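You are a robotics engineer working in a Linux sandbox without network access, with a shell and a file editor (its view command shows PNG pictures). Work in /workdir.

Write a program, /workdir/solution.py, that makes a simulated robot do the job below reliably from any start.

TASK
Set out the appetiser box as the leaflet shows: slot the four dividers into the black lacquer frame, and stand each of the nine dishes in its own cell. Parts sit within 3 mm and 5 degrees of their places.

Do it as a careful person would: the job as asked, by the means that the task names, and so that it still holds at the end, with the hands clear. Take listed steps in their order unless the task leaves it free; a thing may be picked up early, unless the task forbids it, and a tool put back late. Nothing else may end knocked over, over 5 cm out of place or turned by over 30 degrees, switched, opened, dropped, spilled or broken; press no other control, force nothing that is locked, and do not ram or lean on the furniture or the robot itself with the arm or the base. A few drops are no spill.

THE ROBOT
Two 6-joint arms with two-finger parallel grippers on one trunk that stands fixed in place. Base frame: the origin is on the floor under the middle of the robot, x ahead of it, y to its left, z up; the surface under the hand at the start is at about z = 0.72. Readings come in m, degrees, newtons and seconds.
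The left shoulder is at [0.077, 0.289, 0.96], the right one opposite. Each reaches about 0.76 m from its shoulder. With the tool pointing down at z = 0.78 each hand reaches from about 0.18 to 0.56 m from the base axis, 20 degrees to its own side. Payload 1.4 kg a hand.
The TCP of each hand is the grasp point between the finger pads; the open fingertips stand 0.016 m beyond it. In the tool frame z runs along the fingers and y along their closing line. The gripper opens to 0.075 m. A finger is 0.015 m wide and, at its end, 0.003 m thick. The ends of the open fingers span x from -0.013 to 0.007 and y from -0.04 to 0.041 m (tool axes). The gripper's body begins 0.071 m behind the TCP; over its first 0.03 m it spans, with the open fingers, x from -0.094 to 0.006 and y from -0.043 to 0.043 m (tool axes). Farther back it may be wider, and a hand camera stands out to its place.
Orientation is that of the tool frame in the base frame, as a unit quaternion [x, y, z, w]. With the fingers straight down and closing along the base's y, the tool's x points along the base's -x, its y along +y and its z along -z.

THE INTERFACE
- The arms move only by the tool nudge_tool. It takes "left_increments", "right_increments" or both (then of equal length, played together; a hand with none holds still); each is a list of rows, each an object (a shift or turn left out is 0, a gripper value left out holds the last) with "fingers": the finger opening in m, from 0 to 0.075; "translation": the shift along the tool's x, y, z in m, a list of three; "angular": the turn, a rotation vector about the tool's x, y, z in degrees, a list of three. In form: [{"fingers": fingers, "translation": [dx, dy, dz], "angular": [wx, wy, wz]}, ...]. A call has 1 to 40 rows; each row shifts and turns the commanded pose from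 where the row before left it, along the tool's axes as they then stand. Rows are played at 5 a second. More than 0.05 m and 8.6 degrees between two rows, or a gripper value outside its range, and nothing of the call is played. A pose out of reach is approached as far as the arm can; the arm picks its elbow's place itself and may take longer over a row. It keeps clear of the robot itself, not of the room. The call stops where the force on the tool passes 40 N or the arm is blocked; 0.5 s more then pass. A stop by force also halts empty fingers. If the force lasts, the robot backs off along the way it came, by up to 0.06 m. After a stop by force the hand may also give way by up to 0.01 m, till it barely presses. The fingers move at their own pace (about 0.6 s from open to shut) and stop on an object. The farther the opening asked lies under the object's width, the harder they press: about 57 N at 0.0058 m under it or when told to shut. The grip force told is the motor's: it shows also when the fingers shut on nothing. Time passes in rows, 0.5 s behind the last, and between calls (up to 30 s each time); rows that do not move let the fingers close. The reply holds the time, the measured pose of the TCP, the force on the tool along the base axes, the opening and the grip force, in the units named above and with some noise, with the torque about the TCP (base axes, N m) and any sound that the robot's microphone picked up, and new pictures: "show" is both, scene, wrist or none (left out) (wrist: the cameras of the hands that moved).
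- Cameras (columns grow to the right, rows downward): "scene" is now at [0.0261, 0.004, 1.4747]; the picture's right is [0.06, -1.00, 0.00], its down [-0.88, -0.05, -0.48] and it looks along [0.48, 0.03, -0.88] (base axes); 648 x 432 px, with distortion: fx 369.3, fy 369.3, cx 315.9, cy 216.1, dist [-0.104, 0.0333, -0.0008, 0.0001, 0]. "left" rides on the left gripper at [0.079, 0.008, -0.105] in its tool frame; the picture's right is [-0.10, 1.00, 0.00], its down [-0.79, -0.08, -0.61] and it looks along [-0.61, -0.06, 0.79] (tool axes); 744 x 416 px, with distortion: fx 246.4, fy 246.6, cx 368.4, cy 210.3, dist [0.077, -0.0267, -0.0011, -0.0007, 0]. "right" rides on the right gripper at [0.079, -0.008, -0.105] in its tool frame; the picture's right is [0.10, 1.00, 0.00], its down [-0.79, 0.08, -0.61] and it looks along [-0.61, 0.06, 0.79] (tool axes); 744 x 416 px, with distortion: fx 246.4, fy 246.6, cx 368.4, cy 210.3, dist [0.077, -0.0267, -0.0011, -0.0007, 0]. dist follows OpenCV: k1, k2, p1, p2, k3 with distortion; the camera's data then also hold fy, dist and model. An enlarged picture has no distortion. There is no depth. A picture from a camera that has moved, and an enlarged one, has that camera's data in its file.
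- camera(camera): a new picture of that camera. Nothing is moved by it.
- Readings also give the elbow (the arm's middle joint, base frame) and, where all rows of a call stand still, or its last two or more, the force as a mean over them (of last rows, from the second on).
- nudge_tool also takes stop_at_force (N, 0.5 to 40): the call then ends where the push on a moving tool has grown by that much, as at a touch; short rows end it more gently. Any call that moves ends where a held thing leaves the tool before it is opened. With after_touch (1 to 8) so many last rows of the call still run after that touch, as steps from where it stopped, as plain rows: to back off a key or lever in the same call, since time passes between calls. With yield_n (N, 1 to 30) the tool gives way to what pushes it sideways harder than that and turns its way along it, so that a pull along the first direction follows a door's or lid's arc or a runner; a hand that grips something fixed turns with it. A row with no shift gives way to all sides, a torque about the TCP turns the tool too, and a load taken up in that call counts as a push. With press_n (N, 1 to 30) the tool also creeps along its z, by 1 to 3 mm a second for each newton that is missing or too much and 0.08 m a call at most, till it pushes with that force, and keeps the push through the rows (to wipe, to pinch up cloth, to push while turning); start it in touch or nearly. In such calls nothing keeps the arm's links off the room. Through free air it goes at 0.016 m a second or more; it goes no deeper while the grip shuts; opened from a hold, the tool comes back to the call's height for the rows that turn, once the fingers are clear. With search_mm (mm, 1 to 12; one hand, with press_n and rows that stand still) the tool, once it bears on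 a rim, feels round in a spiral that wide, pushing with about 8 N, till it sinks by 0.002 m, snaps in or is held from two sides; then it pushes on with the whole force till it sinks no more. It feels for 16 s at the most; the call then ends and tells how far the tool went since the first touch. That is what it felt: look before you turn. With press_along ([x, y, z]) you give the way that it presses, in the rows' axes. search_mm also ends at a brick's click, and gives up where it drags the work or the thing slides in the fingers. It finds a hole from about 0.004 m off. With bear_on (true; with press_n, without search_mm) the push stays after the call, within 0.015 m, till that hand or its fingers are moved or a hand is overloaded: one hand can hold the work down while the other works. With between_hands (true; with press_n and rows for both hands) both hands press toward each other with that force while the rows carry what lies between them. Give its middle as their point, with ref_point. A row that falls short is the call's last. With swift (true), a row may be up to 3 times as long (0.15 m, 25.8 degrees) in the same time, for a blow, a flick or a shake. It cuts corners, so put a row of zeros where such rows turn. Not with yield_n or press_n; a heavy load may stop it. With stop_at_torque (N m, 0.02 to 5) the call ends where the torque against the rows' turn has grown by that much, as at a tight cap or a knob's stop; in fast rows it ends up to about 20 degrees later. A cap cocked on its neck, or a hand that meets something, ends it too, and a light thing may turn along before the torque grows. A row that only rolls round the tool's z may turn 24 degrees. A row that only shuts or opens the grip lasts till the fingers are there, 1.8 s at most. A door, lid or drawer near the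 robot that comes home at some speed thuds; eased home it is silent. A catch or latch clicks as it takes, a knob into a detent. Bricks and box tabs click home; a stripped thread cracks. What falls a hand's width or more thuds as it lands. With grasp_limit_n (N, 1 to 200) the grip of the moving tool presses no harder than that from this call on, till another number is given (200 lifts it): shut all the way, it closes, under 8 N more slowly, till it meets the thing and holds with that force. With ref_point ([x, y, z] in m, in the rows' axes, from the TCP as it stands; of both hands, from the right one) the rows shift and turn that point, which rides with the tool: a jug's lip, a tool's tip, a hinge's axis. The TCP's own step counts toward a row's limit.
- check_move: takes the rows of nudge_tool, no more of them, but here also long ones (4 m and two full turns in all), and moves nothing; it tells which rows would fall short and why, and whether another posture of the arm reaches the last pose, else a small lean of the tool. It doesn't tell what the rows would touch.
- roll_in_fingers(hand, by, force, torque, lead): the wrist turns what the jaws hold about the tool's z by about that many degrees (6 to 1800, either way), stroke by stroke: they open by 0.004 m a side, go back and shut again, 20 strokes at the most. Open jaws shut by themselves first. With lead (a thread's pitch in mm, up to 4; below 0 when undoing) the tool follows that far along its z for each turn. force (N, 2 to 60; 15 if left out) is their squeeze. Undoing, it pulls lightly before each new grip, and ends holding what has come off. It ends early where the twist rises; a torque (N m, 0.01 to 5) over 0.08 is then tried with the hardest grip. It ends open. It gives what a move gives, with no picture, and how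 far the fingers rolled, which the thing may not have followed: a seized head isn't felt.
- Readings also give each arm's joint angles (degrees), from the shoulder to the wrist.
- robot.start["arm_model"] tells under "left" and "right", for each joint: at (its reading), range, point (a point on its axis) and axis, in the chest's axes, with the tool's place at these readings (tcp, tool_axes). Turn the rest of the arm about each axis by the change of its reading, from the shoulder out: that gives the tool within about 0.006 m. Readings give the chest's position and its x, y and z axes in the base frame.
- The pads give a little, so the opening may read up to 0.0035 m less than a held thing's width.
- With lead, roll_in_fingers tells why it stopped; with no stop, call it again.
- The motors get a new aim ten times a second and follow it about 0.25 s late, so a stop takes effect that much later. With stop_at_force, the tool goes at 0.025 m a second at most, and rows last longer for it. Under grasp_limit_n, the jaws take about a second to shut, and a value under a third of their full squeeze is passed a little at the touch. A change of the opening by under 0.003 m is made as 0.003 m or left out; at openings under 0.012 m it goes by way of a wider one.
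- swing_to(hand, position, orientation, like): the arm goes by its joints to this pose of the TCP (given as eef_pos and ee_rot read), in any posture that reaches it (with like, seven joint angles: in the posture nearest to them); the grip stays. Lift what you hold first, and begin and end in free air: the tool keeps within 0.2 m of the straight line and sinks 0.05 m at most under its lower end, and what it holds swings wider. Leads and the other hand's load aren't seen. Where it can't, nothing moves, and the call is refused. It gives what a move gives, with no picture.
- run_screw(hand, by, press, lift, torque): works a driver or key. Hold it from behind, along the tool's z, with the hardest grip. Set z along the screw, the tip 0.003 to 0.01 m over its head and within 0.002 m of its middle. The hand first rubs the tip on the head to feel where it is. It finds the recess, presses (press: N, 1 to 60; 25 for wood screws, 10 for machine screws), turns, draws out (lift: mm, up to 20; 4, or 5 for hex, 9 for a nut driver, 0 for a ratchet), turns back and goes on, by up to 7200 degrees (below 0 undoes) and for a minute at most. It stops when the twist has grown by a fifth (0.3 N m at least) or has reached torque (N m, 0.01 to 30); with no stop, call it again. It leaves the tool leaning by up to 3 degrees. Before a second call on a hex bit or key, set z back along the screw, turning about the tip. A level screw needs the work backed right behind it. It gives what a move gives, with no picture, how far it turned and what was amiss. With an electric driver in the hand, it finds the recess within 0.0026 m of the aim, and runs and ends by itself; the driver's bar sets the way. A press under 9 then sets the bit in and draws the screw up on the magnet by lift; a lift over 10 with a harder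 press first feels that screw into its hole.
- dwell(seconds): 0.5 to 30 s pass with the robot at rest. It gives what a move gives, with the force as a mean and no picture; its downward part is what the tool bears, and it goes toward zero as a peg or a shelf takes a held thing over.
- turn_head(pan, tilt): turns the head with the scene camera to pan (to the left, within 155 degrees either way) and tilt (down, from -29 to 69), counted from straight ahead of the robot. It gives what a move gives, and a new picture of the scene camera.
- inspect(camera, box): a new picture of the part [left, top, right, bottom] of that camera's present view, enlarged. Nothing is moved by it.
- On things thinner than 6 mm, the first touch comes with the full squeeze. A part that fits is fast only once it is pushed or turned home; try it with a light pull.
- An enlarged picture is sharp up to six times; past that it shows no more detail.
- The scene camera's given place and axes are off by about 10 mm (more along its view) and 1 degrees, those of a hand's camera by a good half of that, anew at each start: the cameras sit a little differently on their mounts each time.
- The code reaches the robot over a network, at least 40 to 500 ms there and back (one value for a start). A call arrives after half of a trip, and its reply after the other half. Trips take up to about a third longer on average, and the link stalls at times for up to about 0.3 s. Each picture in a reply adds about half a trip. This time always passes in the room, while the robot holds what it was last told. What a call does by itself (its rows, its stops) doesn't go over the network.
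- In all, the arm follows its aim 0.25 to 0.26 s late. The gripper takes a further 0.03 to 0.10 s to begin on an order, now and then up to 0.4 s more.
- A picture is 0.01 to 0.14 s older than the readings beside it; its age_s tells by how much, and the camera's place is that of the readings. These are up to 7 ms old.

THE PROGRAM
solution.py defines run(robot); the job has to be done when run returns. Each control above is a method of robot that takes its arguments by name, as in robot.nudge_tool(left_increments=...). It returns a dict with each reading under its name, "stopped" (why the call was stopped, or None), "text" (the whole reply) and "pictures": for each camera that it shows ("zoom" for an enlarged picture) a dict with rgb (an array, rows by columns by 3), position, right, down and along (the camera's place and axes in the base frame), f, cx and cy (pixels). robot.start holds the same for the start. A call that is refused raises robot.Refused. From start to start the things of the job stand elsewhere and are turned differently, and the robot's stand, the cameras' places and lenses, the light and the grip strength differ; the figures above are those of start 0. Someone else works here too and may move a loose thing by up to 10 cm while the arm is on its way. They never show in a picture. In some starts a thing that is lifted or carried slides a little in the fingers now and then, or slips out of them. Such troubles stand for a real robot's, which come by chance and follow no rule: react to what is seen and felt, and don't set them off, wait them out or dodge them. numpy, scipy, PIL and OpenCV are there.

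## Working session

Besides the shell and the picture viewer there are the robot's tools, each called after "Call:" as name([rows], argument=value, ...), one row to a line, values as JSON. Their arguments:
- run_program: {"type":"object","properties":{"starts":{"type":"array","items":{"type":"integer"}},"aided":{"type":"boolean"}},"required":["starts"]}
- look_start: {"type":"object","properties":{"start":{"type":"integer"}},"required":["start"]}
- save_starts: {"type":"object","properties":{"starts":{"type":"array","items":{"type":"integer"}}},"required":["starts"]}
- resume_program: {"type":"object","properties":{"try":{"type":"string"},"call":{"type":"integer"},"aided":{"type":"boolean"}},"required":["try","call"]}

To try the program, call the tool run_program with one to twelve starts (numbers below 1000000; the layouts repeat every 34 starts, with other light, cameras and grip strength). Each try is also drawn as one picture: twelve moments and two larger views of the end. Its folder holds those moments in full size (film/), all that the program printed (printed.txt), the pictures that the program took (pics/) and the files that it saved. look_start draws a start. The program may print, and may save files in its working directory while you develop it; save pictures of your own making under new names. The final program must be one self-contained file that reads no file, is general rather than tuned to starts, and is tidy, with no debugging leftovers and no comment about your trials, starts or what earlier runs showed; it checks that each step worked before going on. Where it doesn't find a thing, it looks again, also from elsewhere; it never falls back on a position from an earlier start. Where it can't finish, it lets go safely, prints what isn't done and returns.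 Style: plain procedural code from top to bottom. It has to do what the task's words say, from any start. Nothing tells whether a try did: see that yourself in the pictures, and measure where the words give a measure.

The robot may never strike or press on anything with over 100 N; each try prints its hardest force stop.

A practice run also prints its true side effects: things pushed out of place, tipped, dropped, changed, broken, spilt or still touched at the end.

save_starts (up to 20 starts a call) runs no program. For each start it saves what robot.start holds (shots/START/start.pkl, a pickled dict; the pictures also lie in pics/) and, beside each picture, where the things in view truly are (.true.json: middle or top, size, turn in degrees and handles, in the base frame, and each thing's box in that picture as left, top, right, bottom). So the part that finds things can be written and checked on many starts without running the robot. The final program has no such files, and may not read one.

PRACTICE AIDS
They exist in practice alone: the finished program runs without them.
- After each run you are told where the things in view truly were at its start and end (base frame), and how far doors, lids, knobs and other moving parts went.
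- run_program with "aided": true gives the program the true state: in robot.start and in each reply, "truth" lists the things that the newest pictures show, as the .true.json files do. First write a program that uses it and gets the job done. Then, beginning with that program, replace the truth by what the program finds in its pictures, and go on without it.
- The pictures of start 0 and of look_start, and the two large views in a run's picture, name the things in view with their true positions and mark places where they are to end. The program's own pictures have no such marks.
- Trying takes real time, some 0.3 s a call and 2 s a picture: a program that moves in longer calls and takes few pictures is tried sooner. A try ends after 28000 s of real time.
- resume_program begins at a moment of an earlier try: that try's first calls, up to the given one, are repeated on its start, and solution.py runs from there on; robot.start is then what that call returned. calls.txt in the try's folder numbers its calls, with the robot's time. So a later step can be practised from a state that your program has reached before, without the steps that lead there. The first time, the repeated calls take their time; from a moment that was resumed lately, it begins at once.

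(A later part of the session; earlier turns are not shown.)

```bash
cd /workdir && cat dev/p5_bars.py
```

```text
# ---------------------------------------------------------------- the dividers

# Each slot is a colour, the turn of the divider in the frame and how far to its left the groove lies.
SLOTS = [("red", -90, GROOVE), ("red", -90, -GROOVE), ("pale", 0, -GROOVE), ("pale", 0, GROOVE)]
BAR_TINT = {"red": (-1.0, 0.7, 0.3), "pale": (-0.2, -0.4, -0.4)}
RACK_FOOT, RACK_SLOT = 0.004, 0.004
WALL = FRAME_TOP - FRAME_FLOOR
BAR_GRIP = tool_pose([0.052, 0.0, 0.025], tilt=6)
TOE_BOX = (230, 0, 478, 139)
BAR_SLIDE = np.array([0.005, 0.0001, 0.004, 0.001, 0.07, 0.001])


def bar_outline(eye, colour, foot=0.0):
    """A divider's origin is the middle of the lower edge of the end under the camera, its toe."""
    return box_outline([0, -BAR_THICK / 2, foot], [2 * BAR_HALF, BAR_THICK / 2, BAR_HEIGHT], eye, 0.002, BAR_TINT[colour])


def bar_top(eye, colour):
    edges = bar_outline(eye, colour)
    return edges[(edges[:, 2] > BAR_HEIGHT - 1e-4) & (np.abs(edges[:, 3]) > 0.9)]


def see_racked_bar(bot, hand, colour):
    views = [look(bot, hand), look(bot, hand, TOE_BOX)]
    calibrate_fingers(bot, views[0])
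    if not see(bot, views, lambda state: on_table(state[TARGET], RACK_FOOT),
               lambda eye: bar_outline(eye, colour, RACK_SLOT), (60, 0.5)):
        raise Trouble(f"the {colour} divider is not where it was")


def see_held_bar(bot, hand, views, colour, whole=True):
    """Once its ends are down between the walls, only the divider's upper edge tells where it is."""
    reading, outline = read_pose(bot.reply, hand), bar_outline if whole else bar_top
    return see(bot, views, lambda state: true_tool(state, hand, reading) @ in_hand(bot, state),
               lambda eye: outline(eye, colour), (25, 0.4), (HELD, BAR_SLIDE * [whole, 1, 1, 1, 1, 1]), (60, 20))


def check_bar_held(bot, hand):
    if not 0.0015 < opening(bot, hand) < 0.008:
        raise Trouble("the divider is not in the fingers")


def close_on_bar(bot, hand, bar):
    seen = inv(bar) @ tool_now(bot, hand)
    bot.grasp = inv(tool_pose([seen[0, 3], 0.0, seen[2, 3]], tilt=tool_angles(seen)[1]))
    assume(bot, HELD, 0.0, [0.001, 0.0003, 0.001, 0.005, 0.007, 0.004])
    grip(bot, hand, 0.0, grasp_limit_n=200)
    check_bar_held(bot, hand)


def take_bar(bot, hand, colour, middle):
    assume(bot, TARGET, np.r_[apply(on_table(middle), [-BAR_HALF, 0, 0])[:2], middle[2]], [0.007, 0.006, 0.025])
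    travel(bot, hand, shifted(on_table(bot.state[TARGET], RACK_FOOT) @ BAR_GRIP, 0.07 * UP), 0.04)
    for height in (0.03, 0.0):
        move(bot, hand, shifted(on_table(bot.state[TARGET], RACK_FOOT) @ BAR_GRIP, height * UP), step=0.01)
        see_racked_bar(bot, hand, colour)
    bar = on_table(bot.state[TARGET], RACK_FOOT)
    close_on_bar(bot, hand, bar)
    carry(bot, hand, shifted(bar, 0.012 * UP), shifted(bar, 0.065 * UP), step=0.01)
    check_bar_held(bot, hand)


def seat_pose(state, slot):
    _, turn, offset = slot
    return on_table(state[FRAME]) @ pose(rotation=turned(turn)) @ pose([-BAR_HALF, offset, FRAME_FLOOR])


def steer_bar(bot, hand, slot, *places, step=0.01):
    """A place is the toe's x, y and z from its seat, and the divider's yaw, tilt and roll."""
    carry(bot, hand, *[seat_pose(bot.state, slot) @ pose(p[:3], turned(*p[3:])) for p in places], step=step)
    check_bar_held(bot, hand)


def watch_frame(bot, hand):
    """Puts the idle hand where its camera sees the frame from the side."""
    yaw = -65 * SIDE[hand]
    centre = on_table(bot.state[FRAME], 0.225)[:3, 3]
    travel(bot, hand, tool_pose(centre - 0.235 * turned(yaw)[:, 0], yaw, 33), 0.075)


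def side_view(bot, hand):
    view = look_at(bot, hand, frame_corners(bot))
    if not see_frame(bot, [view]):
        raise Trouble("the frame is not where it was")
    return view


def measure_bar(bot, hand, slot, in_air=False):
    """The place of the held divider, from both hands' cameras."""
    own = [look(bot, hand, TOE_BOX), look(bot, hand)]
    see_frame(bot, own[::-1])
    side = side_view(bot, OTHER[hand])
    bot.cov[HELD, HELD] += np.diag(np.square(BAR_SLIDE * [in_air, 1, 1, 1, 1, 1])) / 100
    seen = [see_held_bar(bot, hand, views, slot[0], in_air) for views in ([side], own)]
    if not any(seen):
        raise Trouble("the held divider can't be made out")
    T = inv(seat_pose(bot.state, slot)) @ held_now(bot, hand)
    place = np.r_[T[:3, 3], tool_angles(T @ pose(rotation=FINGERS_DOWN))]
    print('   bar', mm(place), 'held', mm(np.r_[bot.state[HELD][:3], np.degrees(bot.state[HELD][3:])]), [int(x) for x in seen + [in_air]], bot.reply[hand + '_ft_force'])
    return place


def feel_in(bot, hand, slot, start, end, swing, rock=0.0):
    """Eases the divider from one place to another, swinging to and fro and rocked so that its low corner leads."""
    phase = np.linspace(0, 4 * np.pi, 38)
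    places = np.linspace(start, end, len(phase)) + np.outer(np.sin(phase), swing)
    places[:-1, 5] -= rock * np.cos(phase[:-1])
    steer_bar(bot, hand, slot, *places)


def engage_bar(bot, hand, slot):
    """The toe sideways into its groove, then the other end down into its own; tells whether both are in."""
    depth = WALL - 0.009
    steer_bar(bot, hand, slot, [0.01, 0, depth + 0.05, 0, 10, 0], [0.01, 0, depth + 0.02, 0, 10, 0], step=0.03)
    measure_bar(bot, hand, slot, True)
    steer_bar(bot, hand, slot, [0.01, 0, depth, 0, 10, 0], step=0.004)
    for size in (0.003, 0.004, 0.005):
        feel_in(bot, hand, slot, [0.004, 0, depth, 0, 10, 0], [-0.003, 0, depth, 0, 10, 0], [0, size, 0, 0, 0, 0])
        if measure_bar(bot, hand, slot)[0] < 0.0028:
            break
    else:
        return False
    steer_bar(bot, hand, slot, [-0.004, 0, depth, 0, 7, 0], [-0.004, 0, depth, 0, 4, 0], step=0.002)
    for size, tilt, push in ((1.2, 3.0, 0.005), (1.7, 1.5, 0.007), (2.2, 1.5, 0.009)):
        feel_in(bot, hand, slot, [-push, 0, depth, 0, tilt, 0], [-push, 0, depth, 0, -0.5, 0], [0, 0, 0, size, 0, 0], 4)
        place = measure_bar(bot, hand, slot)
        if place[2] + 2 * BAR_HALF * max(0, np.sin(np.radians(place[4]))) < WALL - 0.004:
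            return True
    return False


def press_home(bot, hand, slot):
    """Presses the divider down and lets go; tells whether it sits. If not, it is gripped anew."""
    def lying(state):
        return seat_pose(state, slot) @ twist(state[HELD])

    feel_in(bot, hand, slot, [0, 0, 0.012, 0, 0, 0], [0, 0, -0.003, 0, -0.5, 0], [0.003, 0, 0, 0, 0, 0])
    grip(bot, hand, 0.02)
    side = side_view(bot, OTHER[hand])
    assume(bot, HELD, 0.0, [0.0005, 0.0003, 0.008, 0.01, 0.05, 0.001])
    seen = see(bot, [side], lying, lambda eye: bar_top(eye, slot[0]), (30, 0.5), None, (40, 15))
    ends = apply(twist(bot.state[HELD]), [[0, 0, 0], [2 * BAR_HALF, 0, 0]])[:, 2]
    print('   home', seen, (1000 * ends).round(1), bot.reply[hand + '_ft_force'])
    if seen and ends.max() < 0.0025:
        return True
    move(bot, hand, lying(bot.state) @ BAR_GRIP, step=0.005)
    close_on_bar(bot, hand, lying(bot.state))
    return False


def set_bar(bot, slot):
    """The left hand, on the rack's side, sets a divider while the right one watches."""
    colour = slot[0]
    watch_frame(bot, "right")
    side_view(bot, "right")
    take_bar(bot, "left", colour, min(bot.bars[colour], key=lambda middle: middle[1]))
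    for _ in range(4):
        if engage_bar(bot, "left", slot) and any(press_home(bot, "left", slot) for _ in range(2)):
            bot.seated.append(slot)
            return
        carry(bot, "left", shifted(held_now(bot, "left"), 0.035 * UP), step=0.005)
    raise Trouble(f"the {colour} divider won't go into its grooves")
```

```bash
cd /workdir && cat dev/p6_survey.py dev/p7_plan.py
```

```text
# ---------------------------------------------------------------- finding things on the table

CELL = 0.002
GRID = np.stack(np.meshgrid(np.arange(0.10, 0.90, CELL), np.arange(-0.68, 0.68, CELL), indexing="ij"), -1)
SHADE_RED_YELLOW = np.array([[1 / 3, 1 / 3, 1 / 3], [1, -1, 0], [0.5, 0.5, -1]])
DISH_COLOURS = {  # lightness, redness and yellowness of the food, then of the bowl; in the leaflet's order
    "edamame": (-0.58, -0.47, 0.43, -0.23, -0.10, -0.10),
    "tofu": (0.22, -0.08, -0.12, -0.90, -0.20, -0.55),
    "pumpkin": (-0.72, 0.36, 1.18, -1.15, -0.22, 0.33),
    "black bean": (-1.33, 0.06, -0.07, -0.77, 0.13, 0.71),
    "radish": (0.18, -0.04, -0.12, -0.83, 0.41, 0.21),
    "roe": (-0.81, 0.86, 0.90, -1.38, 0.51, 0.40),
    "omelette": (-0.39, 0.14, 0.88, -1.18, 0.31, 0.47),
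    "cucumber": (-0.12, -0.19, 0.17, -0.63, 0.19, 0.01),
    "plum": (-0.76, 0.73, 0.11, -0.85, -0.50, -0.38)}
BAR_SHOWS_IN = {"red": ((1.0, -1.0, 0.0), 0.55), "pale": ((-0.5, 1.2, 0.3), 0.17)}


def top_view(bot, view, height):
    """The picture laid onto a level plane over the table, in log colours less the table's own."""
    points = apply(inv(true_camera(bot, bot.state, view)), np.dstack([GRID, np.full(GRID.shape[:2], TABLE + height)]))
    pixels = project(view, points)
    valid = is_clear(view, pixels) & (norm(points[..., :2], axis=2) < 1.75 * points[..., 2])
    colours = sample(np.log(view.rgb.astype(np.float32) + 10), pixels)
    middle = valid & (np.abs(GRID - [0.55, 0]) < [0.24, 0.56]).all(2)
    bright = colours[middle] if middle.any() else colours[0]
    bright = bright[bright.sum(1) >= np.percentile(bright.sum(1), 35)]
    return (colours - np.median(bright, 0)) * valid[..., None], valid


def peaks(score, least, apart):
    """Grid indices of the local maxima, best first."""
    size = 2 * int(apart / CELL) + 1
    found = np.argwhere((score > least) & (score == cv2.dilate(score, np.ones((size, size)))))
    return tuple(found[np.argsort(-score[tuple(found.T)])].T)


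def ring_mean(image, inner, outer):
    reach = int(outer / CELL) + 1
    radius = CELL * np.hypot(*np.mgrid[-reach:reach + 1, -reach:reach + 1])
    ring = np.float32((radius >= inner) & (radius <= outer))
    return cv2.filter2D(np.float32(image), -1, ring / ring.sum())


def strip_means(image, turn, length, width, offsets):
    """For each place, the means over turned strips that lie at offsets (along, across) from it."""
    axes, reach = turned(turn)[:2, :2], int(length / 2 / CELL) + 3
    local = CELL * np.moveaxis(np.mgrid[-reach:reach + 1, -reach:reach + 1], 0, -1) @ axes
    strip = np.clip(([length / 2, width / 2] - np.abs(local)) / CELL + 0.5, 0, 1).prod(2)
    mean = cv2.filter2D(np.float32(image), -1, strip / strip.sum())
    return [cv2.warpAffine(mean, np.c_[np.eye(2), -(axes @ offset)[::-1] / CELL], mean.shape[::-1]) for offset in offsets]


def roundness(colours):
    """For each place, how well the colour edges around it follow a dish's rim: 1 at best, 0 by chance."""
    gx, gy = (cv2.Sobel(colours, -1, *order, scale=1 / 8) for order in ((0, 1), (1, 0)))
    energy = (gx * gx + gy * gy).sum(2) + 0.06**2
    x, y = CELL * np.mgrid[-15:16, -15:16]
    ring = np.exp(-0.5 * ((np.hypot(x, y) - 0.0235) / 0.0025) ** 2 + 2j * np.arctan2(y, x))
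    ring /= np.abs(ring).sum()
    return (cv2.filter2D((gx * gx - gy * gy).sum(2) / energy, -1, ring.real)
            + cv2.filter2D(2 * (gx * gy).sum(2) / energy, -1, ring.imag))


def colour_distance(seen, colours):
    """In standard deviations, allowing for shade, for contrast and for how much of the bowl shows."""
    colours = np.array(colours)
    ways = np.array([0.3 * np.array([1, 0, 0, 1, 0, 0]), 0.12 * colours, 0.2 * colours * [0, 0, 0, 0, 1, 1]])
    cov = ways.T @ ways + np.diag(np.square([0.10, 0.04, 0.06, 0.14, 0.05, 0.07]))
    return np.sqrt((((seen - colours) @ inv(cov)) * (seen - colours)).sum(1))


def find_dishes(bot, view, foot=0.0):
    """The dishes that the picture shows: for each name, where it stands and how sure that is."""
    colours, valid = top_view(bot, view, foot + DISH_RIM)
    round_ = roundness(colours) * (ring_mean(valid, 0, 0.028) > 0.8)
    spots = peaks(round_, 0.3, 0.024)
    seen = np.hstack([ring_mean(colours, *ring)[spots] @ SHADE_RED_YELLOW.T for ring in ((0, 0.014), (0.019, 0.025))])
    sure = np.array([12 * round_[spots] - colour_distance(seen, c) for c in DISH_COLOURS.values()])
    names = list(DISH_COLOURS)
    return {names[i]: (GRID[spots][j], sure[i, j])
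            for i, j in zip(*linear_sum_assignment(-np.maximum(sure, 0))) if sure[i, j] > 1.0}


def find_frame(bot, view):
    """The x, y and turn of the dark square, or None."""
    colours, valid = top_view(bot, view, FRAME_TOP / 2)
    dark = np.clip(-colours.mean(2) - 0.5, 0, 1) + 0.5 * ~valid
    turns, scores = np.arange(-45, 45, 3), []
    for turn in turns:
        sides = []
        for wall in (turn, turn + 90):
            a, b, c, d = strip_means(dark, wall, 0.21, 0.014, [(0, -0.138), (0, -0.104), (0, 0.104), (0, 0.138)])
            sides += [b - a, c - d]
        scores.append(np.mean(sides, 0) + np.min(sides, 0))
    turn, *spot = np.unravel_index(np.argmax(scores), np.shape(scores))
    return np.r_[GRID[tuple(spot)], np.radians(turns[turn])] if np.max(scores) > 0.7 else None


def find_bars(bot, view, colour):
    """The x, y and turn of the middle of each divider of that colour that stands in the cork rack."""
    mix, least_redness = BAR_SHOWS_IN[colour]
    colours = top_view(bot, view, BAR_HEIGHT)[0]
    turns, scores, beside = np.arange(-12, 13, 2), [], [(0, 0), (0, 0.012), (0, -0.012)]
    for turn in turns:
        line, left, right = strip_means(colours @ mix, turn, 0.02, 0.004, beside)
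        ridge = np.clip((line - np.maximum(left, right)) / 0.25, 0, 1)
        line, left, right = strip_means(colours @ SHADE_RED_YELLOW[1], turn, 0.02, 0.004, beside)
        ridge *= np.maximum(line, np.minimum(left, right)) > least_redness
        whole, = strip_means(ridge, turn, 2 * BAR_HALF, 0.002, [(0, 0)])
        ahead, behind = strip_means(ridge, turn, 0.03, 0.002, [(BAR_HALF + 0.02, 0), (-BAR_HALF - 0.02, 0)])
        scores.append(whole - 0.25 * (ahead + behind))
    score, turn, bars = np.max(scores, 0), turns[np.argmax(scores, 0)], []
    for spot in zip(*peaks(score, 0.7, 0.02)):
        if all(np.abs((GRID[spot] - bar[:2]) @ turned(turn[spot])[:2, :2] / [0.22, 0.04]).max() > 1 for bar in bars):
            bars.append(np.r_[GRID[spot], np.radians(turn[spot])])
    return bars


def find_table_edge(bot, view, nearest):
    """How far ahead the table begins: the first long edge on this side of the nearest thing on it."""
    colours = top_view(bot, view, 0.0)[0][:, np.abs(GRID[0, :, 1]) < 0.4]
    contrast = np.median(norm(colours[8:] - colours[:-8], axis=2), axis=1)
    edges = GRID[:-8, 0, 0][(contrast > 0.6) & (GRID[:-8, 0, 0] < nearest)]
    return edges.max() if len(edges) else nearest


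def find_bare_table(bot, view):
    """Spots where a dish would stand on bare table."""
    colours, valid = top_view(bot, view, 0.0)
    bare = valid & (np.abs(cv2.blur(colours, (3, 3)) @ SHADE_RED_YELLOW.T) < [0.7, 0.15, 0.2]).all(2)
    bare = (ring_mean(bare, 0, 0.045) > 0.99) & (GRID[..., 0] > bot.table_edge + 0.06)
    return GRID[::10, ::10][bare[::10, ::10]]


# ---------------------------------------------------------------- keeping clear

ARM_BASE = {hand: np.array([0.06, 0.3 * side]) for hand, side in SIDE.items()}
CAMERA_BODY = np.array([[x, y, z] for x, z in ((0.098, -0.118), (0.088, -0.101), (0.072, -0.098), (0.04, -0.1))
                        for y in (-0.015, 0.015)])
GRIPPER_BODY = np.array([[x, y, -0.071] for x in np.linspace(-0.094, 0.014, 5) for y in (-0.043, 0, 0.043)])


def prism(place, half=(0, 0), radius=0.0, top=0.0):
    """A thing on the table: a rectangle, grown by a radius, up to a height."""
    return SimpleNamespace(pose=on_table(np.r_[place, 0][:3]), half=np.array(half), radius=radius, top=top)


def dish_prism(spot):
    return prism(spot, radius=DISH_RADIUS, top=FRAME_FLOOR + DISH_TOP)


def frame_prism(place):
    return prism(place, (FRAME_HALF, FRAME_HALF), top=FRAME_TOP)


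def rack_prisms(bot):
    return ([prism(place, (0.125, 0.026), top=0.008) for place in bot.rack]
            + [prism(place, (BAR_HALF, BAR_THICK / 2), top=0.028) for places in bot.bars.values() for place in places])


def gaps(points, thing):
    """How far points of the room are from a thing; below 0 inside it."""
    local = (points - thing.pose[:3, 3]) @ thing.pose[:3, :3]
    beyond = np.abs(local[:, :2]) - thing.half
    beside = norm(np.maximum(beyond, 0), axis=1) + np.minimum(beyond.max(1), 0) - thing.radius
    above = local[:, 2] - thing.top
    return np.where((beside > 0) & (above > 0), np.hypot(beside, above), np.maximum(beside, above))


def clearance(T, width, things):
    """The least gap between the open hand and the table or the things on it."""
    fingers = [finger_corners(width, side) for side in (-1, 1)]
    points = apply(T, np.vstack([CAMERA_BODY, GRIPPER_BODY, *fingers, *[(f[:2] + f[[5, 2]]) / 2 for f in fingers]]))
    return min([points[:, 2].min() - TABLE] + [gaps(points, thing).min() for thing in things])


def flat(spots):
    return np.c_[spots, np.full(len(spots), TABLE)]


def foot_height(bot, spot):
    return FRAME_FLOOR * (gaps(flat([spot]), frame_prism(bot.state[FRAME]))[0] < 0)


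# ---------------------------------------------------------------- bringing the frame within reach

WORK_AREA = np.array([[0.35, -0.045, -0.2], [0.445, 0.025, 0.2]])  # least and most x, y and turn
FRAME_EDGE = np.vstack([edge([FRAME_HALF, -FRAME_HALF - 0.006, 0], [FRAME_HALF, FRAME_HALF + 0.006, 0], 20)[:, :3]
                        @ turned(90 * quarter).T for quarter in range(4)])


def within_reach(place):
    return bool(((WORK_AREA[0] < place) & (place < WORK_AREA[1])).all())


def swept(way):
    return np.vstack([apply(on_table(place), FRAME_EDGE) for place in way])


def in_the_way(way, thing, margin):
    """Whether the frame ends too near a thing, or comes too near it and nearer than it began."""
    first, least, last = (gaps(points, thing).min() for points in way)
    return last < margin or least < min(margin, first - 0.002)


def plan_drag(bot):
    """The frame's places on its way to the work area, and the dishes that must make room."""
    start, options = bot.state[FRAME], []
    for x in (0.37, 0.39, 0.41, 0.43):
        for y in (-0.03, -0.01, 0.01):
            for corner in ((0.5, 0.5, 0.5), (0.2, 0.8, 0.3), (0, 1, 0), (0, 1, 1), (0.8, 0.2, 0.5)):
                goal = np.array([x, y, 0.0])
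                way = np.vstack([np.linspace(start, start + corner * (goal - start), 9)[:-1],
                                 np.linspace(start + corner * (goal - start), goal, 9)])
                points = swept(way[:1]), swept(way), swept(way[-1:])
                blocking = [name for name, spot in bot.dishes.items() if in_the_way(points, dish_prism(spot), 0.018)]
                faults = sum(in_the_way(points, thing, 0.012) for thing in rack_prisms(bot))
                overhang = max(0.0, bot.table_edge + 0.01 - points[1][:, 0].min())
                length = norm(np.diff(way[:, :2], axis=0), axis=1).sum()
                options.append((10 * faults + 300 * overhang + len(blocking) + 4 * length + 8 * (x + y), way, blocking))
    return min(options, key=lambda option: option[0])[1:]


def plan_wall_grip(bot, way):
    """The hand and the pinch on a wall that take the frame farthest along its way, and how far."""
    things = [dish_prism(spot) for spot in bot.dishes.values()] + rack_prisms(bot)
    pull, options = heading(way[-1] - way[0]), []
    for hand, quarter, along, yaw, tilt in product(SIDE, range(4), (-0.07, 0, 0.07), (0, 180), (0, 12, 24, 36)):
        wall = pose(rotation=turned(90 * quarter)) @ tool_pose([along, FRAME_HALF - 0.0045, FRAME_TOP], yaw, tilt)
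        poses = [on_table(place) @ wall for place in way]
        if leeway(hand, shifted(poses[0], 0.08 * UP)) < 8 or clearance(poses[0], 0.036, things) < 0.006:
            continue
        count = next((i for i, T in enumerate(poses) if leeway(hand, T) < 10), len(way))
        lever = abs((poses[0][:2, 3] - way[0][:2]) @ turned(pull)[:2, 1])
        options.append((count - 10 * lever - 10 * abs(along) - tilt / 30, count, hand, wall))
    _, count, hand, wall = max(options, key=lambda option: option[0], default=(0, 0, None, None))
    if count < 3:
        raise Trouble("no wall of the frame can be gripped")
    return hand, wall, count


def drag_frame(bot, way):
    hand, wall, count = plan_wall_grip(bot, way)
    print('   drag', hand, count, wall[:3, 3], tool_angles(wall).round(), way[0], way[8], way[-1])
    travel(bot, hand, shifted(on_table(way[0]) @ wall, 0.08 * UP), 0.036)
    for height in (0.03, 0.0):
        if not see_frame(bot, [look(bot, hand)]) or norm(bot.state[FRAME][:2] - way[0][:2]) > 0.02:
            raise Trouble("the frame is not where it was")
        move(bot, hand, shifted(on_table(bot.state[FRAME]) @ wall, height * UP), step=0.01)
    if not 0.005 < grip(bot, hand, 0.0, grasp_limit_n=200) < 0.012:
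        raise Trouble("the fingers did not close on the frame's wall")
    move(bot, hand, *[on_table(place) @ wall for place in way[1:count]], step=0.01)
    end = on_table(way[count - 1]) @ wall
    print('   lag', mm((end - tool_now(bot, hand))[:3, 3]), bot.reply[hand + '_ft_force'])
    frame = tool_now(bot, hand) @ inv(wall)
    assume(bot, FRAME, np.r_[frame[:2, 3], np.radians(heading(frame[:, 0]))], [0.006, 0.006, 0.06])
    grip(bot, hand, 0.026)
    move(bot, hand, shifted(tool_now(bot, hand), 0.08 * UP), step=0.015)
    see_frame(bot, [look(bot, hand)])
    print('   dragged', bot.state[FRAME])
```

```bash
cd /workdir && cat dev/p8_dishes.py dev/p9_main.py dev/dbg.py dev/e9.py tools/mk.sh tools/sum.py
```

```text
# ---------------------------------------------------------------- the dishes

PITCH = 2 * GROOVE
CELLS = {name: PITCH * np.array([1 - i // 3, 1 - i % 3]) for i, name in enumerate(DISH_COLOURS)}
DISH_GRIP_HEIGHT, DISH_SQUEEZE, DISH_CARRY = 0.040, 28, 0.07
DISH_TILTS = (0, 5, 10, 15, 20, 25, 30, 35, 40, 45, 50, 55, 60, 63)
DISH_SLIDE = (0.003, 0.0005, 0.003, 0.01, 0.06, 0.001)


def rim_outline(eye):
    angle = np.linspace(0, 2 * np.pi, 60, endpoint=False)
    out = np.c_[np.cos(angle), np.sin(angle), 0 * angle]
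    return np.vstack([np.hstack([radius * out + DISH_RIM * UP, way * np.cross(UP, out), 0 * out])
                      for radius, way in ((DISH_RADIUS, 1), (DISH_INNER, -1))])


def cell_spot(bot, name):
    return apply(on_table(bot.state[FRAME]), np.r_[CELLS[name], 0])[:2]


def see_dish(bot, camera, place, slack=None):
    close = look_at(bot, camera, apply(place(bot.state), box_corners([-0.032, -0.032, 0.03], [0.032, 0.032, 0.045])))
    return see(bot, [close], place, rim_outline, (30, 0.5), slack, (60, 30, 14))


def see_standing_dish(bot, camera, foot):
    return see_dish(bot, camera, lambda state: on_table(state[TARGET], foot))


def see_held_dish(bot, hand):
    reading = read_pose(bot.reply, hand)
    return see_dish(bot, hand, lambda state: true_tool(state, hand, reading) @ in_hand(bot, state), (HELD, DISH_SLIDE))


def examine(bot, hand, name):
    """Brings the hand's camera over a dish and measures where it and its neighbours stand now."""
    spot = bot.dishes[name]
    foot, out = foot_height(bot, spot), spot - ARM_BASE[hand]
    distance = np.clip(norm(out) - 0.02, 0.2, 0.585)
    tilt = np.clip((distance - 0.42) * 190, 0, 30)
    travel(bot, hand, tool_pose(np.r_[ARM_BASE[hand] + distance * out / norm(out), TABLE + 0.13], heading(out), tilt), 0.075)
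    view = look(bot, hand)
    seen = find_dishes(bot, view, foot)
    if name not in seen or norm(seen[name][0] - spot) > 0.04:
        raise Trouble(f"the {name} dish is not where it was")
    bot.dishes.update({other: at for other, (at, sure) in seen.items() if sure > 3 and norm(at - spot) < 0.2})
    assume(bot, TARGET, np.r_[seen[name][0], 0], [0.003, 0.003, 0.001])
    if not see_standing_dish(bot, hand, foot):
        raise Trouble(f"the rim of the {name} dish can't be made out")
    bot.dishes[name] = bot.state[TARGET][:2].copy()


def dish_grip(spot, foot, yaw, tilt):
    """At a steep tilt the fingers take the dish nearer their ends, which gains reach."""
    short = np.clip((tilt - 40) * 0.0005, 0, 0.011)
    return on_table(np.r_[spot, np.radians(yaw)], foot) @ tool_pose([-short, 0, DISH_GRIP_HEIGHT], tilt=tilt)


def best_dish_grip(hand, spot, foot, tilt, width, things):
    """The worth and yaw of the roomiest grip at this tilt, or None."""
    options = []
    for swing in range(-90, 91, 10):
        yaw = heading(spot - ARM_BASE[hand]) + swing
        T = dish_grip(spot, foot, yaw, tilt)
        room = min(leeway(hand, T), leeway(hand, shifted(T, DISH_CARRY * UP)))
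        gap = clearance(T, width, things) if room > (2 if tilt > 55 else 8) else 0
        if gap > 0.004:
            options.append((min(room, 20) / 20 + min(gap, 0.012) / 0.004 - (swing / 70) ** 2, yaw))
    return max(options, default=None)


def plan_carry(bot, hand, name, spots, tilts):
    """The first of the spots that the dish can be taken to, with the tilt and both yaws for it."""
    start = bot.dishes[name]
    others = [dish_prism(at) for other, at in bot.dishes.items() if other != name] + rack_prisms(bot)

    def grip_at(spot, tilt):
        foot = foot_height(bot, spot)
        frame = prism(bot.state[FRAME], (FRAME_HALF, FRAME_HALF), top=FRAME_TOP - 0.012 * (foot > 0))
        return best_dish_grip(hand, spot, foot, tilt, 0.062 if foot else 0.07, others + [frame])

    picks = {tilt: grip_at(start, tilt) for tilt in tilts}
    for spot in spots:
        pairs = [(tilt, pick, grip_at(spot, tilt)) for tilt, pick in picks.items() if pick]
        options = [(pick[0] + put[0] - tilt / 15, tilt, pick[1], put[1]) for tilt, pick, put in pairs if put]
        if options:
            _, tilt, take_yaw, put_yaw = max(options)
            return SimpleNamespace(spot=spot, tilt=tilt, take_yaw=take_yaw, put_yaw=put_yaw)
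    return None


def take_dish(bot, hand, name, yaw, tilt):
    foot = foot_height(bot, bot.dishes[name])
    width = 0.063 if foot else 0.07
    over = max(0.028, 0.0015 * tilt - 0.01)

    def goal(height):
        return dish_grip(bot.state[TARGET][:2], foot + height, yaw, tilt)

    move(bot, hand, goal(max(over, 0.06)), goal(over), fingers=width)
    if not see_standing_dish(bot, hand, foot):
        raise Trouble(f"the {name} dish has gone from under the hand")
    move(bot, hand, goal(0.02), goal(0.0), step=0.008)
    if tilt <= 30 and not see_standing_dish(bot, hand, foot):
        raise Trouble(f"the {name} dish is not between the fingers")
    close_on_dish(bot, hand, foot)


def close_on_dish(bot, hand, foot):
    yaw, tilt, _ = tool_angles(tool_now(bot, hand))
    seen = inv(on_table(np.r_[bot.state[TARGET][:2], np.radians(yaw)], foot)) @ tool_now(bot, hand)
    print('   close', mm(np.r_[seen[:3, 3], tool_angles(seen)]))
    seen[1, 3] = 0.0
    bot.grasp = inv(seen)
    assume(bot, HELD, 0.0, [0.001, 0.0005, 0.001, 0.01, 0.01, 0.001])
    if abs(grip(bot, hand, 0.0, grasp_limit_n=DISH_SQUEEZE) - 2 * DISH_RADIUS) > 0.005:
        raise Trouble("the fingers did not close on a dish")


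def check_dish_held(bot, hand):
    if abs(opening(bot, hand) - 2 * DISH_RADIUS) > 0.006:
        raise Trouble("the dish has slipped from the fingers")


def put_dish(bot, hand, name, yaw, spot=None):
    """Stands the held dish on a spot of the table or, with none given, in its cell."""
    foot = FRAME_FLOOR if spot is None else 0.0

    def goal(height, trim=0.0):
        aim = cell_spot(bot, name) if spot is None else spot
        return on_table(np.r_[aim + trim, np.radians(yaw)], foot + height)

    def miss():
        check_dish_held(bot, hand)
        see_frame(bot, [look(bot, hand)], held_now(bot, hand))
        bot.cov[HELD, HELD] += np.diag(np.square(DISH_SLIDE)) / 50
        see_held_dish(bot, hand)
        e = (goal(0.0) - held_now(bot, hand))[:3, 3]
        print('   miss', mm(e), 'held', mm(np.r_[bot.state[HELD][:3], np.degrees(bot.state[HELD][3:])]))
        return e[:2]

    start = held_now(bot, hand)
    del bot.dishes[name]
    carry(bot, hand, shifted(start, 0.01 * UP), step=0.005)
    carry(bot, hand, shifted(start, (TABLE + DISH_CARRY - start[2, 3]) * UP), goal(DISH_CARRY - foot))
    check_dish_held(bot, hand)
    carry(bot, hand, goal(0.03), step=0.015)
    trim = np.zeros(2)
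    if spot is None:
        miss()
        for _ in range(3):
            carry(bot, hand, goal(0.004, trim), step=0.008)
            error = miss()
            if norm(error) < 0.001:
                break
            trim += 0.7 * error
    carry(bot, hand, goal(0.004, trim), goal(-0.003, trim), step=0.003)
    stand = held_now(bot, hand)
    grip(bot, hand, 0.063 if foot else 0.07)
    bot.dishes[name] = stand[:2, 3]
    assume(bot, TARGET, np.r_[stand[:2, 3], 0], [0.002, 0.002, 0.001])
    move(bot, hand, shifted(tool_now(bot, hand), 0.04 * UP), step=0.01)
    if spot is None:
        see_frame(bot, [look(bot, hand)])
        ok = see_standing_dish(bot, hand, foot)
        print('   stands', ok, mm(np.r_[bot.state[TARGET][:2] - cell_spot(bot, name), 0]))


def parking_spots(bot, name, keep_clear):
    """Bare spots in easy reach, away from other things and from the points to keep clear; nearest first."""
    spots = bot.bare
    others = [dish_prism(at) for other, at in bot.dishes.items() if other != name]
    for thing in others + rack_prisms(bot) + [frame_prism(bot.state[FRAME])]:
        spots = spots[gaps(flat(spots), thing) > DISH_RADIUS + 0.03]
    spots = spots[norm(spots[:, None] - keep_clear[:, :2], axis=2).min(1, initial=1.0) > DISH_RADIUS + 0.035]
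    reach = np.min([norm(spots - base, axis=1) for base in ARM_BASE.values()], axis=0)
    cost = norm(spots - bot.dishes[name], axis=1) + 3 * np.maximum(np.abs(reach - 0.4) - 0.08, 0)
    return [spots[i] for i in np.argsort(cost) if 0.26 < reach[i] < 0.54]


def put_aside(bot, name, keep_clear, hand=None):
    """Moves a dish to a free spot; where its neighbours leave no room for the hand, one of them goes first."""
    spot = bot.dishes[name]
    if hand is None:
        hand = min(SIDE, key=lambda hand: norm(spot - ARM_BASE[hand]))
        examine(bot, hand, name)
    plan = plan_carry(bot, hand, name, parking_spots(bot, name, keep_clear), DISH_TILTS)
    print('   aside', name, hand, plan)
    if plan is None:
        lane = np.linspace(spot, spot + 0.17 * (ARM_BASE[hand] - spot) / norm(ARM_BASE[hand] - spot), 9)
        loose = {other: norm(lane - at, axis=1).min() for other, at in bot.dishes.items()
                 if other != name and not foot_height(bot, at)}
        if min(loose.values(), default=1.0) > 0.09:
            raise Trouble(f"the {name} dish is out of reach")
        name = min(loose, key=loose.get)
        examine(bot, hand, name)
        plan = plan_carry(bot, hand, name, parking_spots(bot, name, np.vstack([keep_clear, flat(lane)])), DISH_TILTS)
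        print('   aside first', name, hand, plan)
        if plan is None:
            raise Trouble(f"there is no room to grip the {name} dish")
    take_dish(bot, hand, name, plan.take_yaw, plan.tilt)
    put_dish(bot, hand, name, plan.put_yaw, plan.spot)


def set_dish(bot, name):
    """Takes a dish to its cell or, if the hand can't do that in one go, nearer to it."""
    spot, cell = bot.dishes[name], cell_spot(bot, name)
    hand = min(SIDE, key=lambda hand: max(norm(cell - ARM_BASE[hand]), norm(spot - ARM_BASE[hand])))
    examine(bot, hand, name)
    plan = plan_carry(bot, hand, name, [cell], DISH_TILTS[:7])
    print('   set', name, hand, plan)
    if plan is None:
        put_aside(bot, name, flat([spot]), hand)
    else:
        take_dish(bot, hand, name, plan.take_yaw, plan.tilt)
        put_dish(bot, hand, name, plan.put_yaw)


# ---------------------------------------------------------------- the job

def travel(bot, hand, goal, fingers=None):
    """Takes the empty hand up, then over the things on the table."""
    here = tool_now(bot, hand)
    raised = [shifted(T, max(0.0, TABLE + 0.11 - T[2, 3]) * UP) for T in (here, goal)]
    move(bot, hand, raised[0])
    move(bot, hand, raised[1], goal, step=0.045, fingers=fingers)


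def park(bot, hand):
    rest = tool_pose([0.22, 0.45 * SIDE[hand], 1.0], 20 * SIDE[hand])
    if norm(tool_now(bot, hand)[:3, 3] - rest[:3, 3]) > 0.04:
        travel(bot, hand, rest, 0.075)


def survey(bot):
    for hand in SIDE:
        park(bot, hand)
    view = look(bot, "scene")
    place = find_frame(bot, view)
    shift = place - bot.state[FRAME]
    if norm(shift[:2]) > 0.025 or abs(wrapped(np.degrees(shift[2]), 90)) > 6:
        assume(bot, FRAME, place, [0.012, 0.012, 0.05])
    bot.cov[MOUNT["scene"], MOUNT["scene"]] += spread(0.003, 0.05)
    see_frame(bot, [view, look_at(bot, "scene", frame_corners(bot))])
    bot.dishes = {name: spot for name, (spot, _) in find_dishes(bot, view).items()}
    bot.dishes.update({name: spot for name, (spot, _) in find_dishes(bot, view, FRAME_FLOOR).items() if foot_height(bot, spot)})
    bot.bars = {colour: find_bars(bot, view, colour) for colour in BAR_TINT}
    if not bot.rack:
        bot.rack = [place for places in bot.bars.values() for place in places]
        bot.table_edge = find_table_edge(bot, view, min(spot[0] for spot in bot.dishes.values()) - DISH_RADIUS)
    bot.bare = find_bare_table(bot, view)


def calibration_poses(hand, centre):
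    out, side = centre - ARM_BASE[hand], SIDE[hand]
    for aside, swing, short, height, lean in ((0, 0, 0.15, 0.21, 60), (15, -45, 0.07, 0.15, 50), (-4, 35, 0.07, 0.15, 50)):
        spot = ARM_BASE[hand] + min(norm(out) - short, 0.47) * turned(heading(out) + aside * side)[:2, 0]
        tilt = lean - heading([norm(centre - spot) + 0.24, height + 0.05])
        yield tool_pose(np.r_[spot, TABLE + height], heading(out) + swing * side, tilt, -swing * side / 5)


def calibrate_arm(bot, hand):
    """Looks at the frame from several sides, which tells how far off the arm's readings are."""
    seen = 0
    for T in calibration_poses(hand, bot.state[FRAME][:2]):
        travel(bot, hand, T, 0.075)
        view = look(bot, hand)
        calibrate_fingers(bot, view)
        seen += see_frame(bot, [view, look_at(bot, hand, frame_corners(bot), 25)])
    park(bot, hand)
    if seen < 2:
        raise Trouble(f"the {hand} hand's camera does not find the frame")


def dish_miss(bot, name):
    """How far a dish stands from the middle of its cell, as the head sees it."""
    if name not in bot.dishes or norm(bot.dishes[name] - cell_spot(bot, name)) > 0.02:
        return np.inf
    assume(bot, TARGET, np.r_[bot.dishes[name], 0], [0.003, 0.003, 0.001])
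    if not see_standing_dish(bot, "scene", FRAME_FLOOR):
        return np.inf
    print('   HEAD', mm(np.r_[(bot.state[TARGET][:2] - cell_spot(bot, name)) @ on_table(bot.state[FRAME])[:2, :2], 0]))
    return norm(bot.state[TARGET][:2] - cell_spot(bot, name))
import pickle
np.set_printoptions(precision=4,suppress=True,linewidth=170)
DBG={'n':0,'save':True}
def debug(views,fit,outline,surprise,guess,expected,jump,spans):
    import inspect,sys
    f=sys._getframe(2); tag=f.f_code.co_name
    if tag=='see_dish': tag=f.f_back.f_code.co_name
    tag=tag[4:]+'_'+views[0].camera[0]
    DBG['n']+=1
    if DBG.get('say',1): print(f"   [{DBG['n']}] {tag} found={fit.found} share={fit.share:.2f} surprise={surprise[0]:.1f}/{surprise[1]:.1f}")
    if not DBG['save']: return
    E=outline(inv(fit.pose)[:3,3])
    if DBG.get('keep'): pickle.dump(dict(views=[{k:(cv2.imencode('.png',x)[1] if k in('rgb','hidden') else x) for k,x in vars(v).items() if k!='tone'} for v in views],E=E,guess=guess,expected=expected,jump=jump,spans=spans,fit=vars(fit)),open(f"f{DBG['n']:03d}_{tag}.pkl",'wb'))
    for i,v in enumerate(views):
        im=(255*(v.rgb/255.)**0.7).astype(np.uint8)[...,::-1].copy()
        X=apply(fit.pose,E[:,:3]); uv=project(v,X[X[:,2]>0.02]); ok=is_clear(v,uv)
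        for u,o in zip(uv,ok):
            if (np.abs(u)<2000).all(): cv2.circle(im,tuple(np.round(u*16).astype(int).tolist()),12,(0,255,0) if o else (255,0,255),-1,cv2.LINE_AA,4)
        cv2.imwrite(f"d{DBG['n']:03d}_{tag}{i}.jpg",im)
def new_bot(robot):
    s=robot.start; state,cov=first_belief()
    bot=SimpleNamespace(robot=robot,reply=s,state=state,cov=cov,command={h:read_pose(s,h) for h in SIDE},mount={},last_look={},grasp=np.eye(4),dishes={},seated=[],bars={},rack=[],lens={c:make_view(s['pictures'][c],c) for c in ('left','right','scene')})
    for h in SIDE:
        v=make_view(s['pictures'][h],h); bot.mount[h]=inv(read_pose(s,h))@v.pose; bot.last_look[h]=v.pose
        print(h,'fingers',calibrate_fingers(bot,v))
    return bot
def swing(bot,h,T):
    bot.reply=bot.robot.swing_to(hand=h,position=T[:3,3].tolist(),orientation=Rotation.from_matrix(T[:3,:3]).as_quat().tolist()); bot.command[h]=T
def truth(r,name): return [t for t in r['truth'] if name in t['name']]
def status(bot,h,tag=''):
    r=bot.reply; T=read_pose(r,h); C=bot.command[h]
    print(f"{tag} t={r['time_s']} p={tool_now(bot,h)[:3,3]} ang={tool_angles(tool_now(bot,h)).round(1)} lag={((T[:3,3]-C[:3,3])*1000).round(1)} {(tool_angles(T)-tool_angles(C)).round(1)} F={r[h+'_ft_force']} w={r[h+'_width']} g={r[h+'_finger_force']} {r['stopped'] or ''}")
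def mm(p): return np.r_[np.array(p[:3])*1000,p[3:]].round(2)
def aided_setup(robot):
    bot=new_bot(robot)
    for h,s in SIDE.items(): swing(bot,h,tool_pose([0.25,s*0.45,1.0]))
    r=robot.turn_head(pan=0,tilt=58)
    F=truth(r,'frame')[0]; c=np.array(F['centre']); yaw=wrapped(F['yaw'],90)
    assume(bot,FRAME,[c[0],c[1],np.radians(yaw)],[0.001,0.001,0.01])
    h='left'
    for y,t,ro in ((-45,0,0),(-90,8,8),(0,8,-8)):
        move(bot,h,tool_pose(c+[0,0,0.10]-turned(yaw+y)@[0.06,0,0],yaw+y,t,ro))
        v=look(bot,h); calibrate_fingers(bot,v); see_frame(bot,[v])
    return bot,r
def debug_value(k,v): DBG[k]=v

def true_of(bot,name):
    r=bot.robot.camera(camera='scene'); t=truth(r,name)
    return t
def true_miss(bot,name):
    r=bot.robot.camera(camera='scene'); F=truth(r,'frame')[0]; D=truth(r,name)[0]
    return mm(np.r_[apply(inv(on_table([*F['centre'][:2],np.radians(wrapped(F['yaw'],90))])),D['centre'])[:2]-CELLS[name],0]),D['centre'][2],D['tilt']
def run(robot):
    DBG['save']=True; DBG['say']=1; DBG['keep']=True
    bot=new_bot(robot)
    robot.turn_head(pan=0,tilt=58)
    survey(bot)
    for h in SIDE: calibrate_arm(bot,h)
    done=[]; fails=0; last=None; log=[]
    while fails<5:
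        try:
            survey(bot)
            if last:
                m=dish_miss(bot,last); print('   TRUE',*true_miss(bot,last)); log.append(round(m*1000,1))
                if m<0.01: done.append(last)
                last=None
            if not bot.seated and not within_reach(bot.state[FRAME]):
                way,blocking=plan_drag(bot); print('== frame',bot.state[FRAME],blocking)
                if blocking: put_aside(bot,blocking[0],swept(way))
                else: drag_frame(bot,way)
            elif len(bot.seated)<4:
                print('== bar',SLOTS[len(bot.seated)],bot.state[FRAME]); set_bar(bot,SLOTS[len(bot.seated)])
            else:
                todo=[n for n in CELLS if n not in done]
                if not todo: break
                name=todo[0]; print('==',name,len(bot.dishes),bot.state[FRAME])
                if name not in bot.dishes: raise Trouble('not seen')
                set_dish(bot,name)
                if name in bot.dishes and norm(bot.dishes[name]-cell_spot(bot,name))<0.02: last=name
        except Trouble as e:
            fails+=1; print('TROUBLE',e); log.append(str(e))
            if any(0.001<opening(bot,h)<0.06 and bot.reply[h+'_finger_force']>5 for h in SIDE): break
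    print(' '*1500); print(len(bot.seated),log)
#!/bin/bash
cd /workdir; cat dev/p[0-9]_*.py dev/dbg.py dev/$1.py > solution.py
import sys,glob,re
for d in sorted(glob.glob(f'/workdir/runs/{sys.argv[1]}_start*')):
    out=[]; cur=None
    for l in open(d+'/printed.txt'):
        l=l.strip()
        if l.startswith('== bar'): out.append('\n  '+l[8:13].strip("',")+':')
        elif l.startswith('== frame'): out.append('F')
        elif l.startswith('== '): out.append('\n  '+l[3:7]+':' if 'edam' in l else '| '+l[3:7]+':')
        elif l.startswith('bar '):
            g=[[float(x) for x in re.findall(r'-?\d+\.?\d*',t)] for t in re.findall(r'\[([^\]]*)\]',l)]
            out.append(f'A({g[1][0]:.0f},{g[1][2]:.0f},{g[1][4]:.0f})' if g[2][2] else 't' if g[0][4]>6 else f'h{g[0][2]+223*g[0][4]/57.3:.0f}')
        elif l.startswith('home'): out.append(re.sub(r'\s+',' ',l[5:l.index(']')+1]).replace('True ',''))
        elif l.startswith('aside'): out.append('aside')
        elif l.startswith('miss'): out.append('m')
        elif l.startswith('HEAD') or l.startswith('TRUE'):
            v=[float(x) for x in re.findall(r'-?\d+\.?\d*',l)]; out.append(f'{l[0]}{v[0]:.1f},{v[1]:.1f}')
        elif l.startswith('TROUBLE'): out.append('!'+l[8:]+'!')
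    print(d[-12:],' '.join(out))
```

```bash
cd /workdir && cat tools/lay.py && python3 tools/lay.py | cut -c1-200 | head -40; ls runs | tail -12; tail -30 runs/023_start36/calls.txt | cut -c1-220
```

```text
import json,glob,numpy as np
def layout(n):
    things={}
    for f in sorted(glob.glob(f'/workdir/shots/{n}/pics/*.true.json')):
        j=json.load(open(f)); j=j['things'] if isinstance(j,dict) and 'things' in j else j
        for t in j:
            c=t.get('centre') or t.get('top')
            things[(t['name'],round(c[1],2) if 'divider' in t['name'] else 0)]=t
    return list(things.values())
if __name__=='__main__':
    for n in range(34):
        L=layout(n); F=[t for t in L if 'frame' in t['name']]; D=[t['centre'] for t in L if 'divider' in t['name']]; S=np.array([t['centre'] for t in L if 'dish' in t['name']])
        print(n,'frame',np.round(F[0]['centre'][:2],2) if F else None,round((F[0]['yaw']+45)%90-45) if F else None,'rack',D[0][0] if D else None,min(d[1] for d in D) if D else None,len(D),'dishes',len(S),S[:,:2].min(0).round(2),S[:,:2].max(0).round(2))
0 frame [0.57 0.12] 29 rack 0.44 0.292 4 dishes 9 [ 0.26 -0.36] [0.7 0.1]
1 frame [0.52 0.09] 2 rack 0.44 0.242 4 dishes 9 [ 0.26 -0.46] [0.66 0.12]
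2 frame [ 0.45 -0.03] 4 rack 0.39 0.142 4 dishes 9 [ 0.23 -0.5 ] [ 0.61 -0.15]
3 frame [0.36 0.02] -15 rack 0.39 0.192 4 dishes 9 [ 0.28 -0.48] [ 0.68 -0.08]
4 frame [ 0.55 -0.08] 2 rack 0.44 0.142 4 dishes 9 [ 0.26 -0.54] [0.63 0.03]
5 frame [0.62 0.12] -8 rack 0.49 0.292 4 dishes 9 [ 0.34 -0.36] [0.63 0.13]
6 frame [ 0.57 -0.  ] 9 rack 0.44 0.192 4 dishes 9 [ 0.26 -0.46] [ 0.7  -0.02]
7 frame [0.57 0.  ] -5 rack 0.44 0.192 4 dishes 9 [ 0.28 -0.46] [0.66 0.01]
8 frame [0.62 0.02] -7 rack 0.54 0.192 4 dishes 9 [ 0.36 -0.43] [ 0.78 -0.05]
9 frame [ 0.44 -0.04] -15 rack 0.49 0.142 4 dishes 9 [ 0.31 -0.49] [ 0.66 -0.16]
10 frame [0.49 0.02] -8 rack 0.39 0.192 4 dishes 9 [ 0.22 -0.4 ] [0.54 0.06]
11 frame [0.52 0.15] -2 rack 0.44 0.292 4 dishes 9 [ 0.28 -0.35] [0.64 0.04]
12 frame [ 0.54 -0.02] 36 rack 0.44 0.192 4 dishes 9 [ 0.26 -0.44] [ 0.62 -0.02]
13 frame [0.56 0.12] -7 rack 0.54 0.292 4 dishes 9 [ 0.38 -0.4 ] [ 0.73 -0.07]
14 frame [0.47 0.08] -2 rack 0.39 0.242 4 dishes 9 [ 0.23 -0.4 ] [ 0.66 -0.04]
15 frame [0.52 0.12] -9 rack 0.44 0.292 4 dishes 9 [ 0.29 -0.34] [0.67 0.12]
16 frame [0.55 0.12] -15 rack 0.49 0.292 4 dishes 9 [ 0.32 -0.34] [0.68 0.08]
17 frame [0.48 0.05] 2 rack 0.39 0.242 4 dishes 9 [ 0.24 -0.32] [0.62 0.1 ]
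18 frame [ 0.55 -0.02] -4 rack 0.44 0.142 4 dishes 9 [ 0.26 -0.48] [0.6  0.04]
19 frame [0.5  0.12] -21 rack 0.54 0.292 4 dishes 9 [ 0.38 -0.4 ] [ 0.73 -0.04]
20 frame [0.55 0.05] 27 rack 0.44 0.242 4 dishes 9 [ 0.26 -0.41] [0.62 0.1 ]
21 frame [ 0.52 -0.03] 3 rack 0.44 0.142 4 dishes 9 [ 0.29 -0.49] [ 0.74 -0.05]
22 frame [ 0.47 -0.03] 4 rack 0.44 0.142 4 dishes 9 [ 0.28 -0.54] [ 0.66 -0.17]
23 frame [ 0.53 -0.09] 2 rack 0.44 0.192 4 dishes 9 [ 0.25 -0.47] [ 0.6  -0.08]
24 frame [ 0.67 -0.02] 0 rack 0.54 0.192 4 dishes 9 [ 0.4  -0.44] [0.73 0.02]
25 frame [0.62 0.12] 2 rack 0.49 0.342 4 dishes 9 [ 0.31 -0.32] [0.74 0.25]
26 frame [0.56 0.09] -3 rack 0.44 0.292 4 dishes 9 [ 0.26 -0.35] [ 0.6  -0.09]
27 frame [0.64 0.04] -6 rack 0.54 0.242 4 dishes 9 [ 0.4  -0.43] [0.72 0.15]
28 frame [0.54 0.02] 13 rack 0.44 0.192 4 dishes 9 [ 0.26 -0.41] [ 0.62 -0.06]
29 frame [0.54 0.1 ] -16 rack 0.44 0.292 4 dishes 9 [ 0.27 -0.33] [0.62 0.12]
30 frame [ 0.6  -0.03] 28 rack 0.49 0.192 4 dishes 9 [ 0.32 -0.46] [0.71 0.11]
31 frame [0.43 0.11] 6 rack 0.39 0.292 4 dishes 9 [ 0.23 -0.36] [ 0.56 -0.04]
32 frame [0.58 0.07] -2 rack 0.49 0.242 4 dishes 9 [ 0.33 -0.41] [0.66 0.16]
33 frame [0.53 0.07] 3 rack 0.44 0.242 4 dishes 9 [ 0.27 -0.37] [0.62 0.18]
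020_start53
021_start34
021_start36
021_start37
021_start42
021_start53
021_start59
022_start42
023_start34
023_start36
023_start42
023_start53
426 719.9 s camera
427 720.5 s inspect
428 722.6 s nudge_tool
429 723.0 s inspect
430 725.2 s nudge_tool
431 725.5 s inspect
432 727.7 s nudge_tool
433 729.6 s nudge_tool
434 729.9 s camera
435 731.4 s inspect
436 735.0 s nudge_tool
437 736.9 s nudge_tool
438 737.2 s camera
439 737.9 s inspect
440 740.0 s nudge_tool
441 740.3 s inspect
442 742.5 s nudge_tool
443 742.8 s inspect
444 745.1 s nudge_tool
445 747.1 s nudge_tool
446 747.5 s camera
447 749.0 s inspect
448 752.3 s nudge_tool
449 754.1 s nudge_tool
450 754.5 s camera
451 755.1 s inspect
452 757.2 s nudge_tool
453 757.5 s inspect
454 759.7 s nudge_tool
455 760.0 s inspect
```

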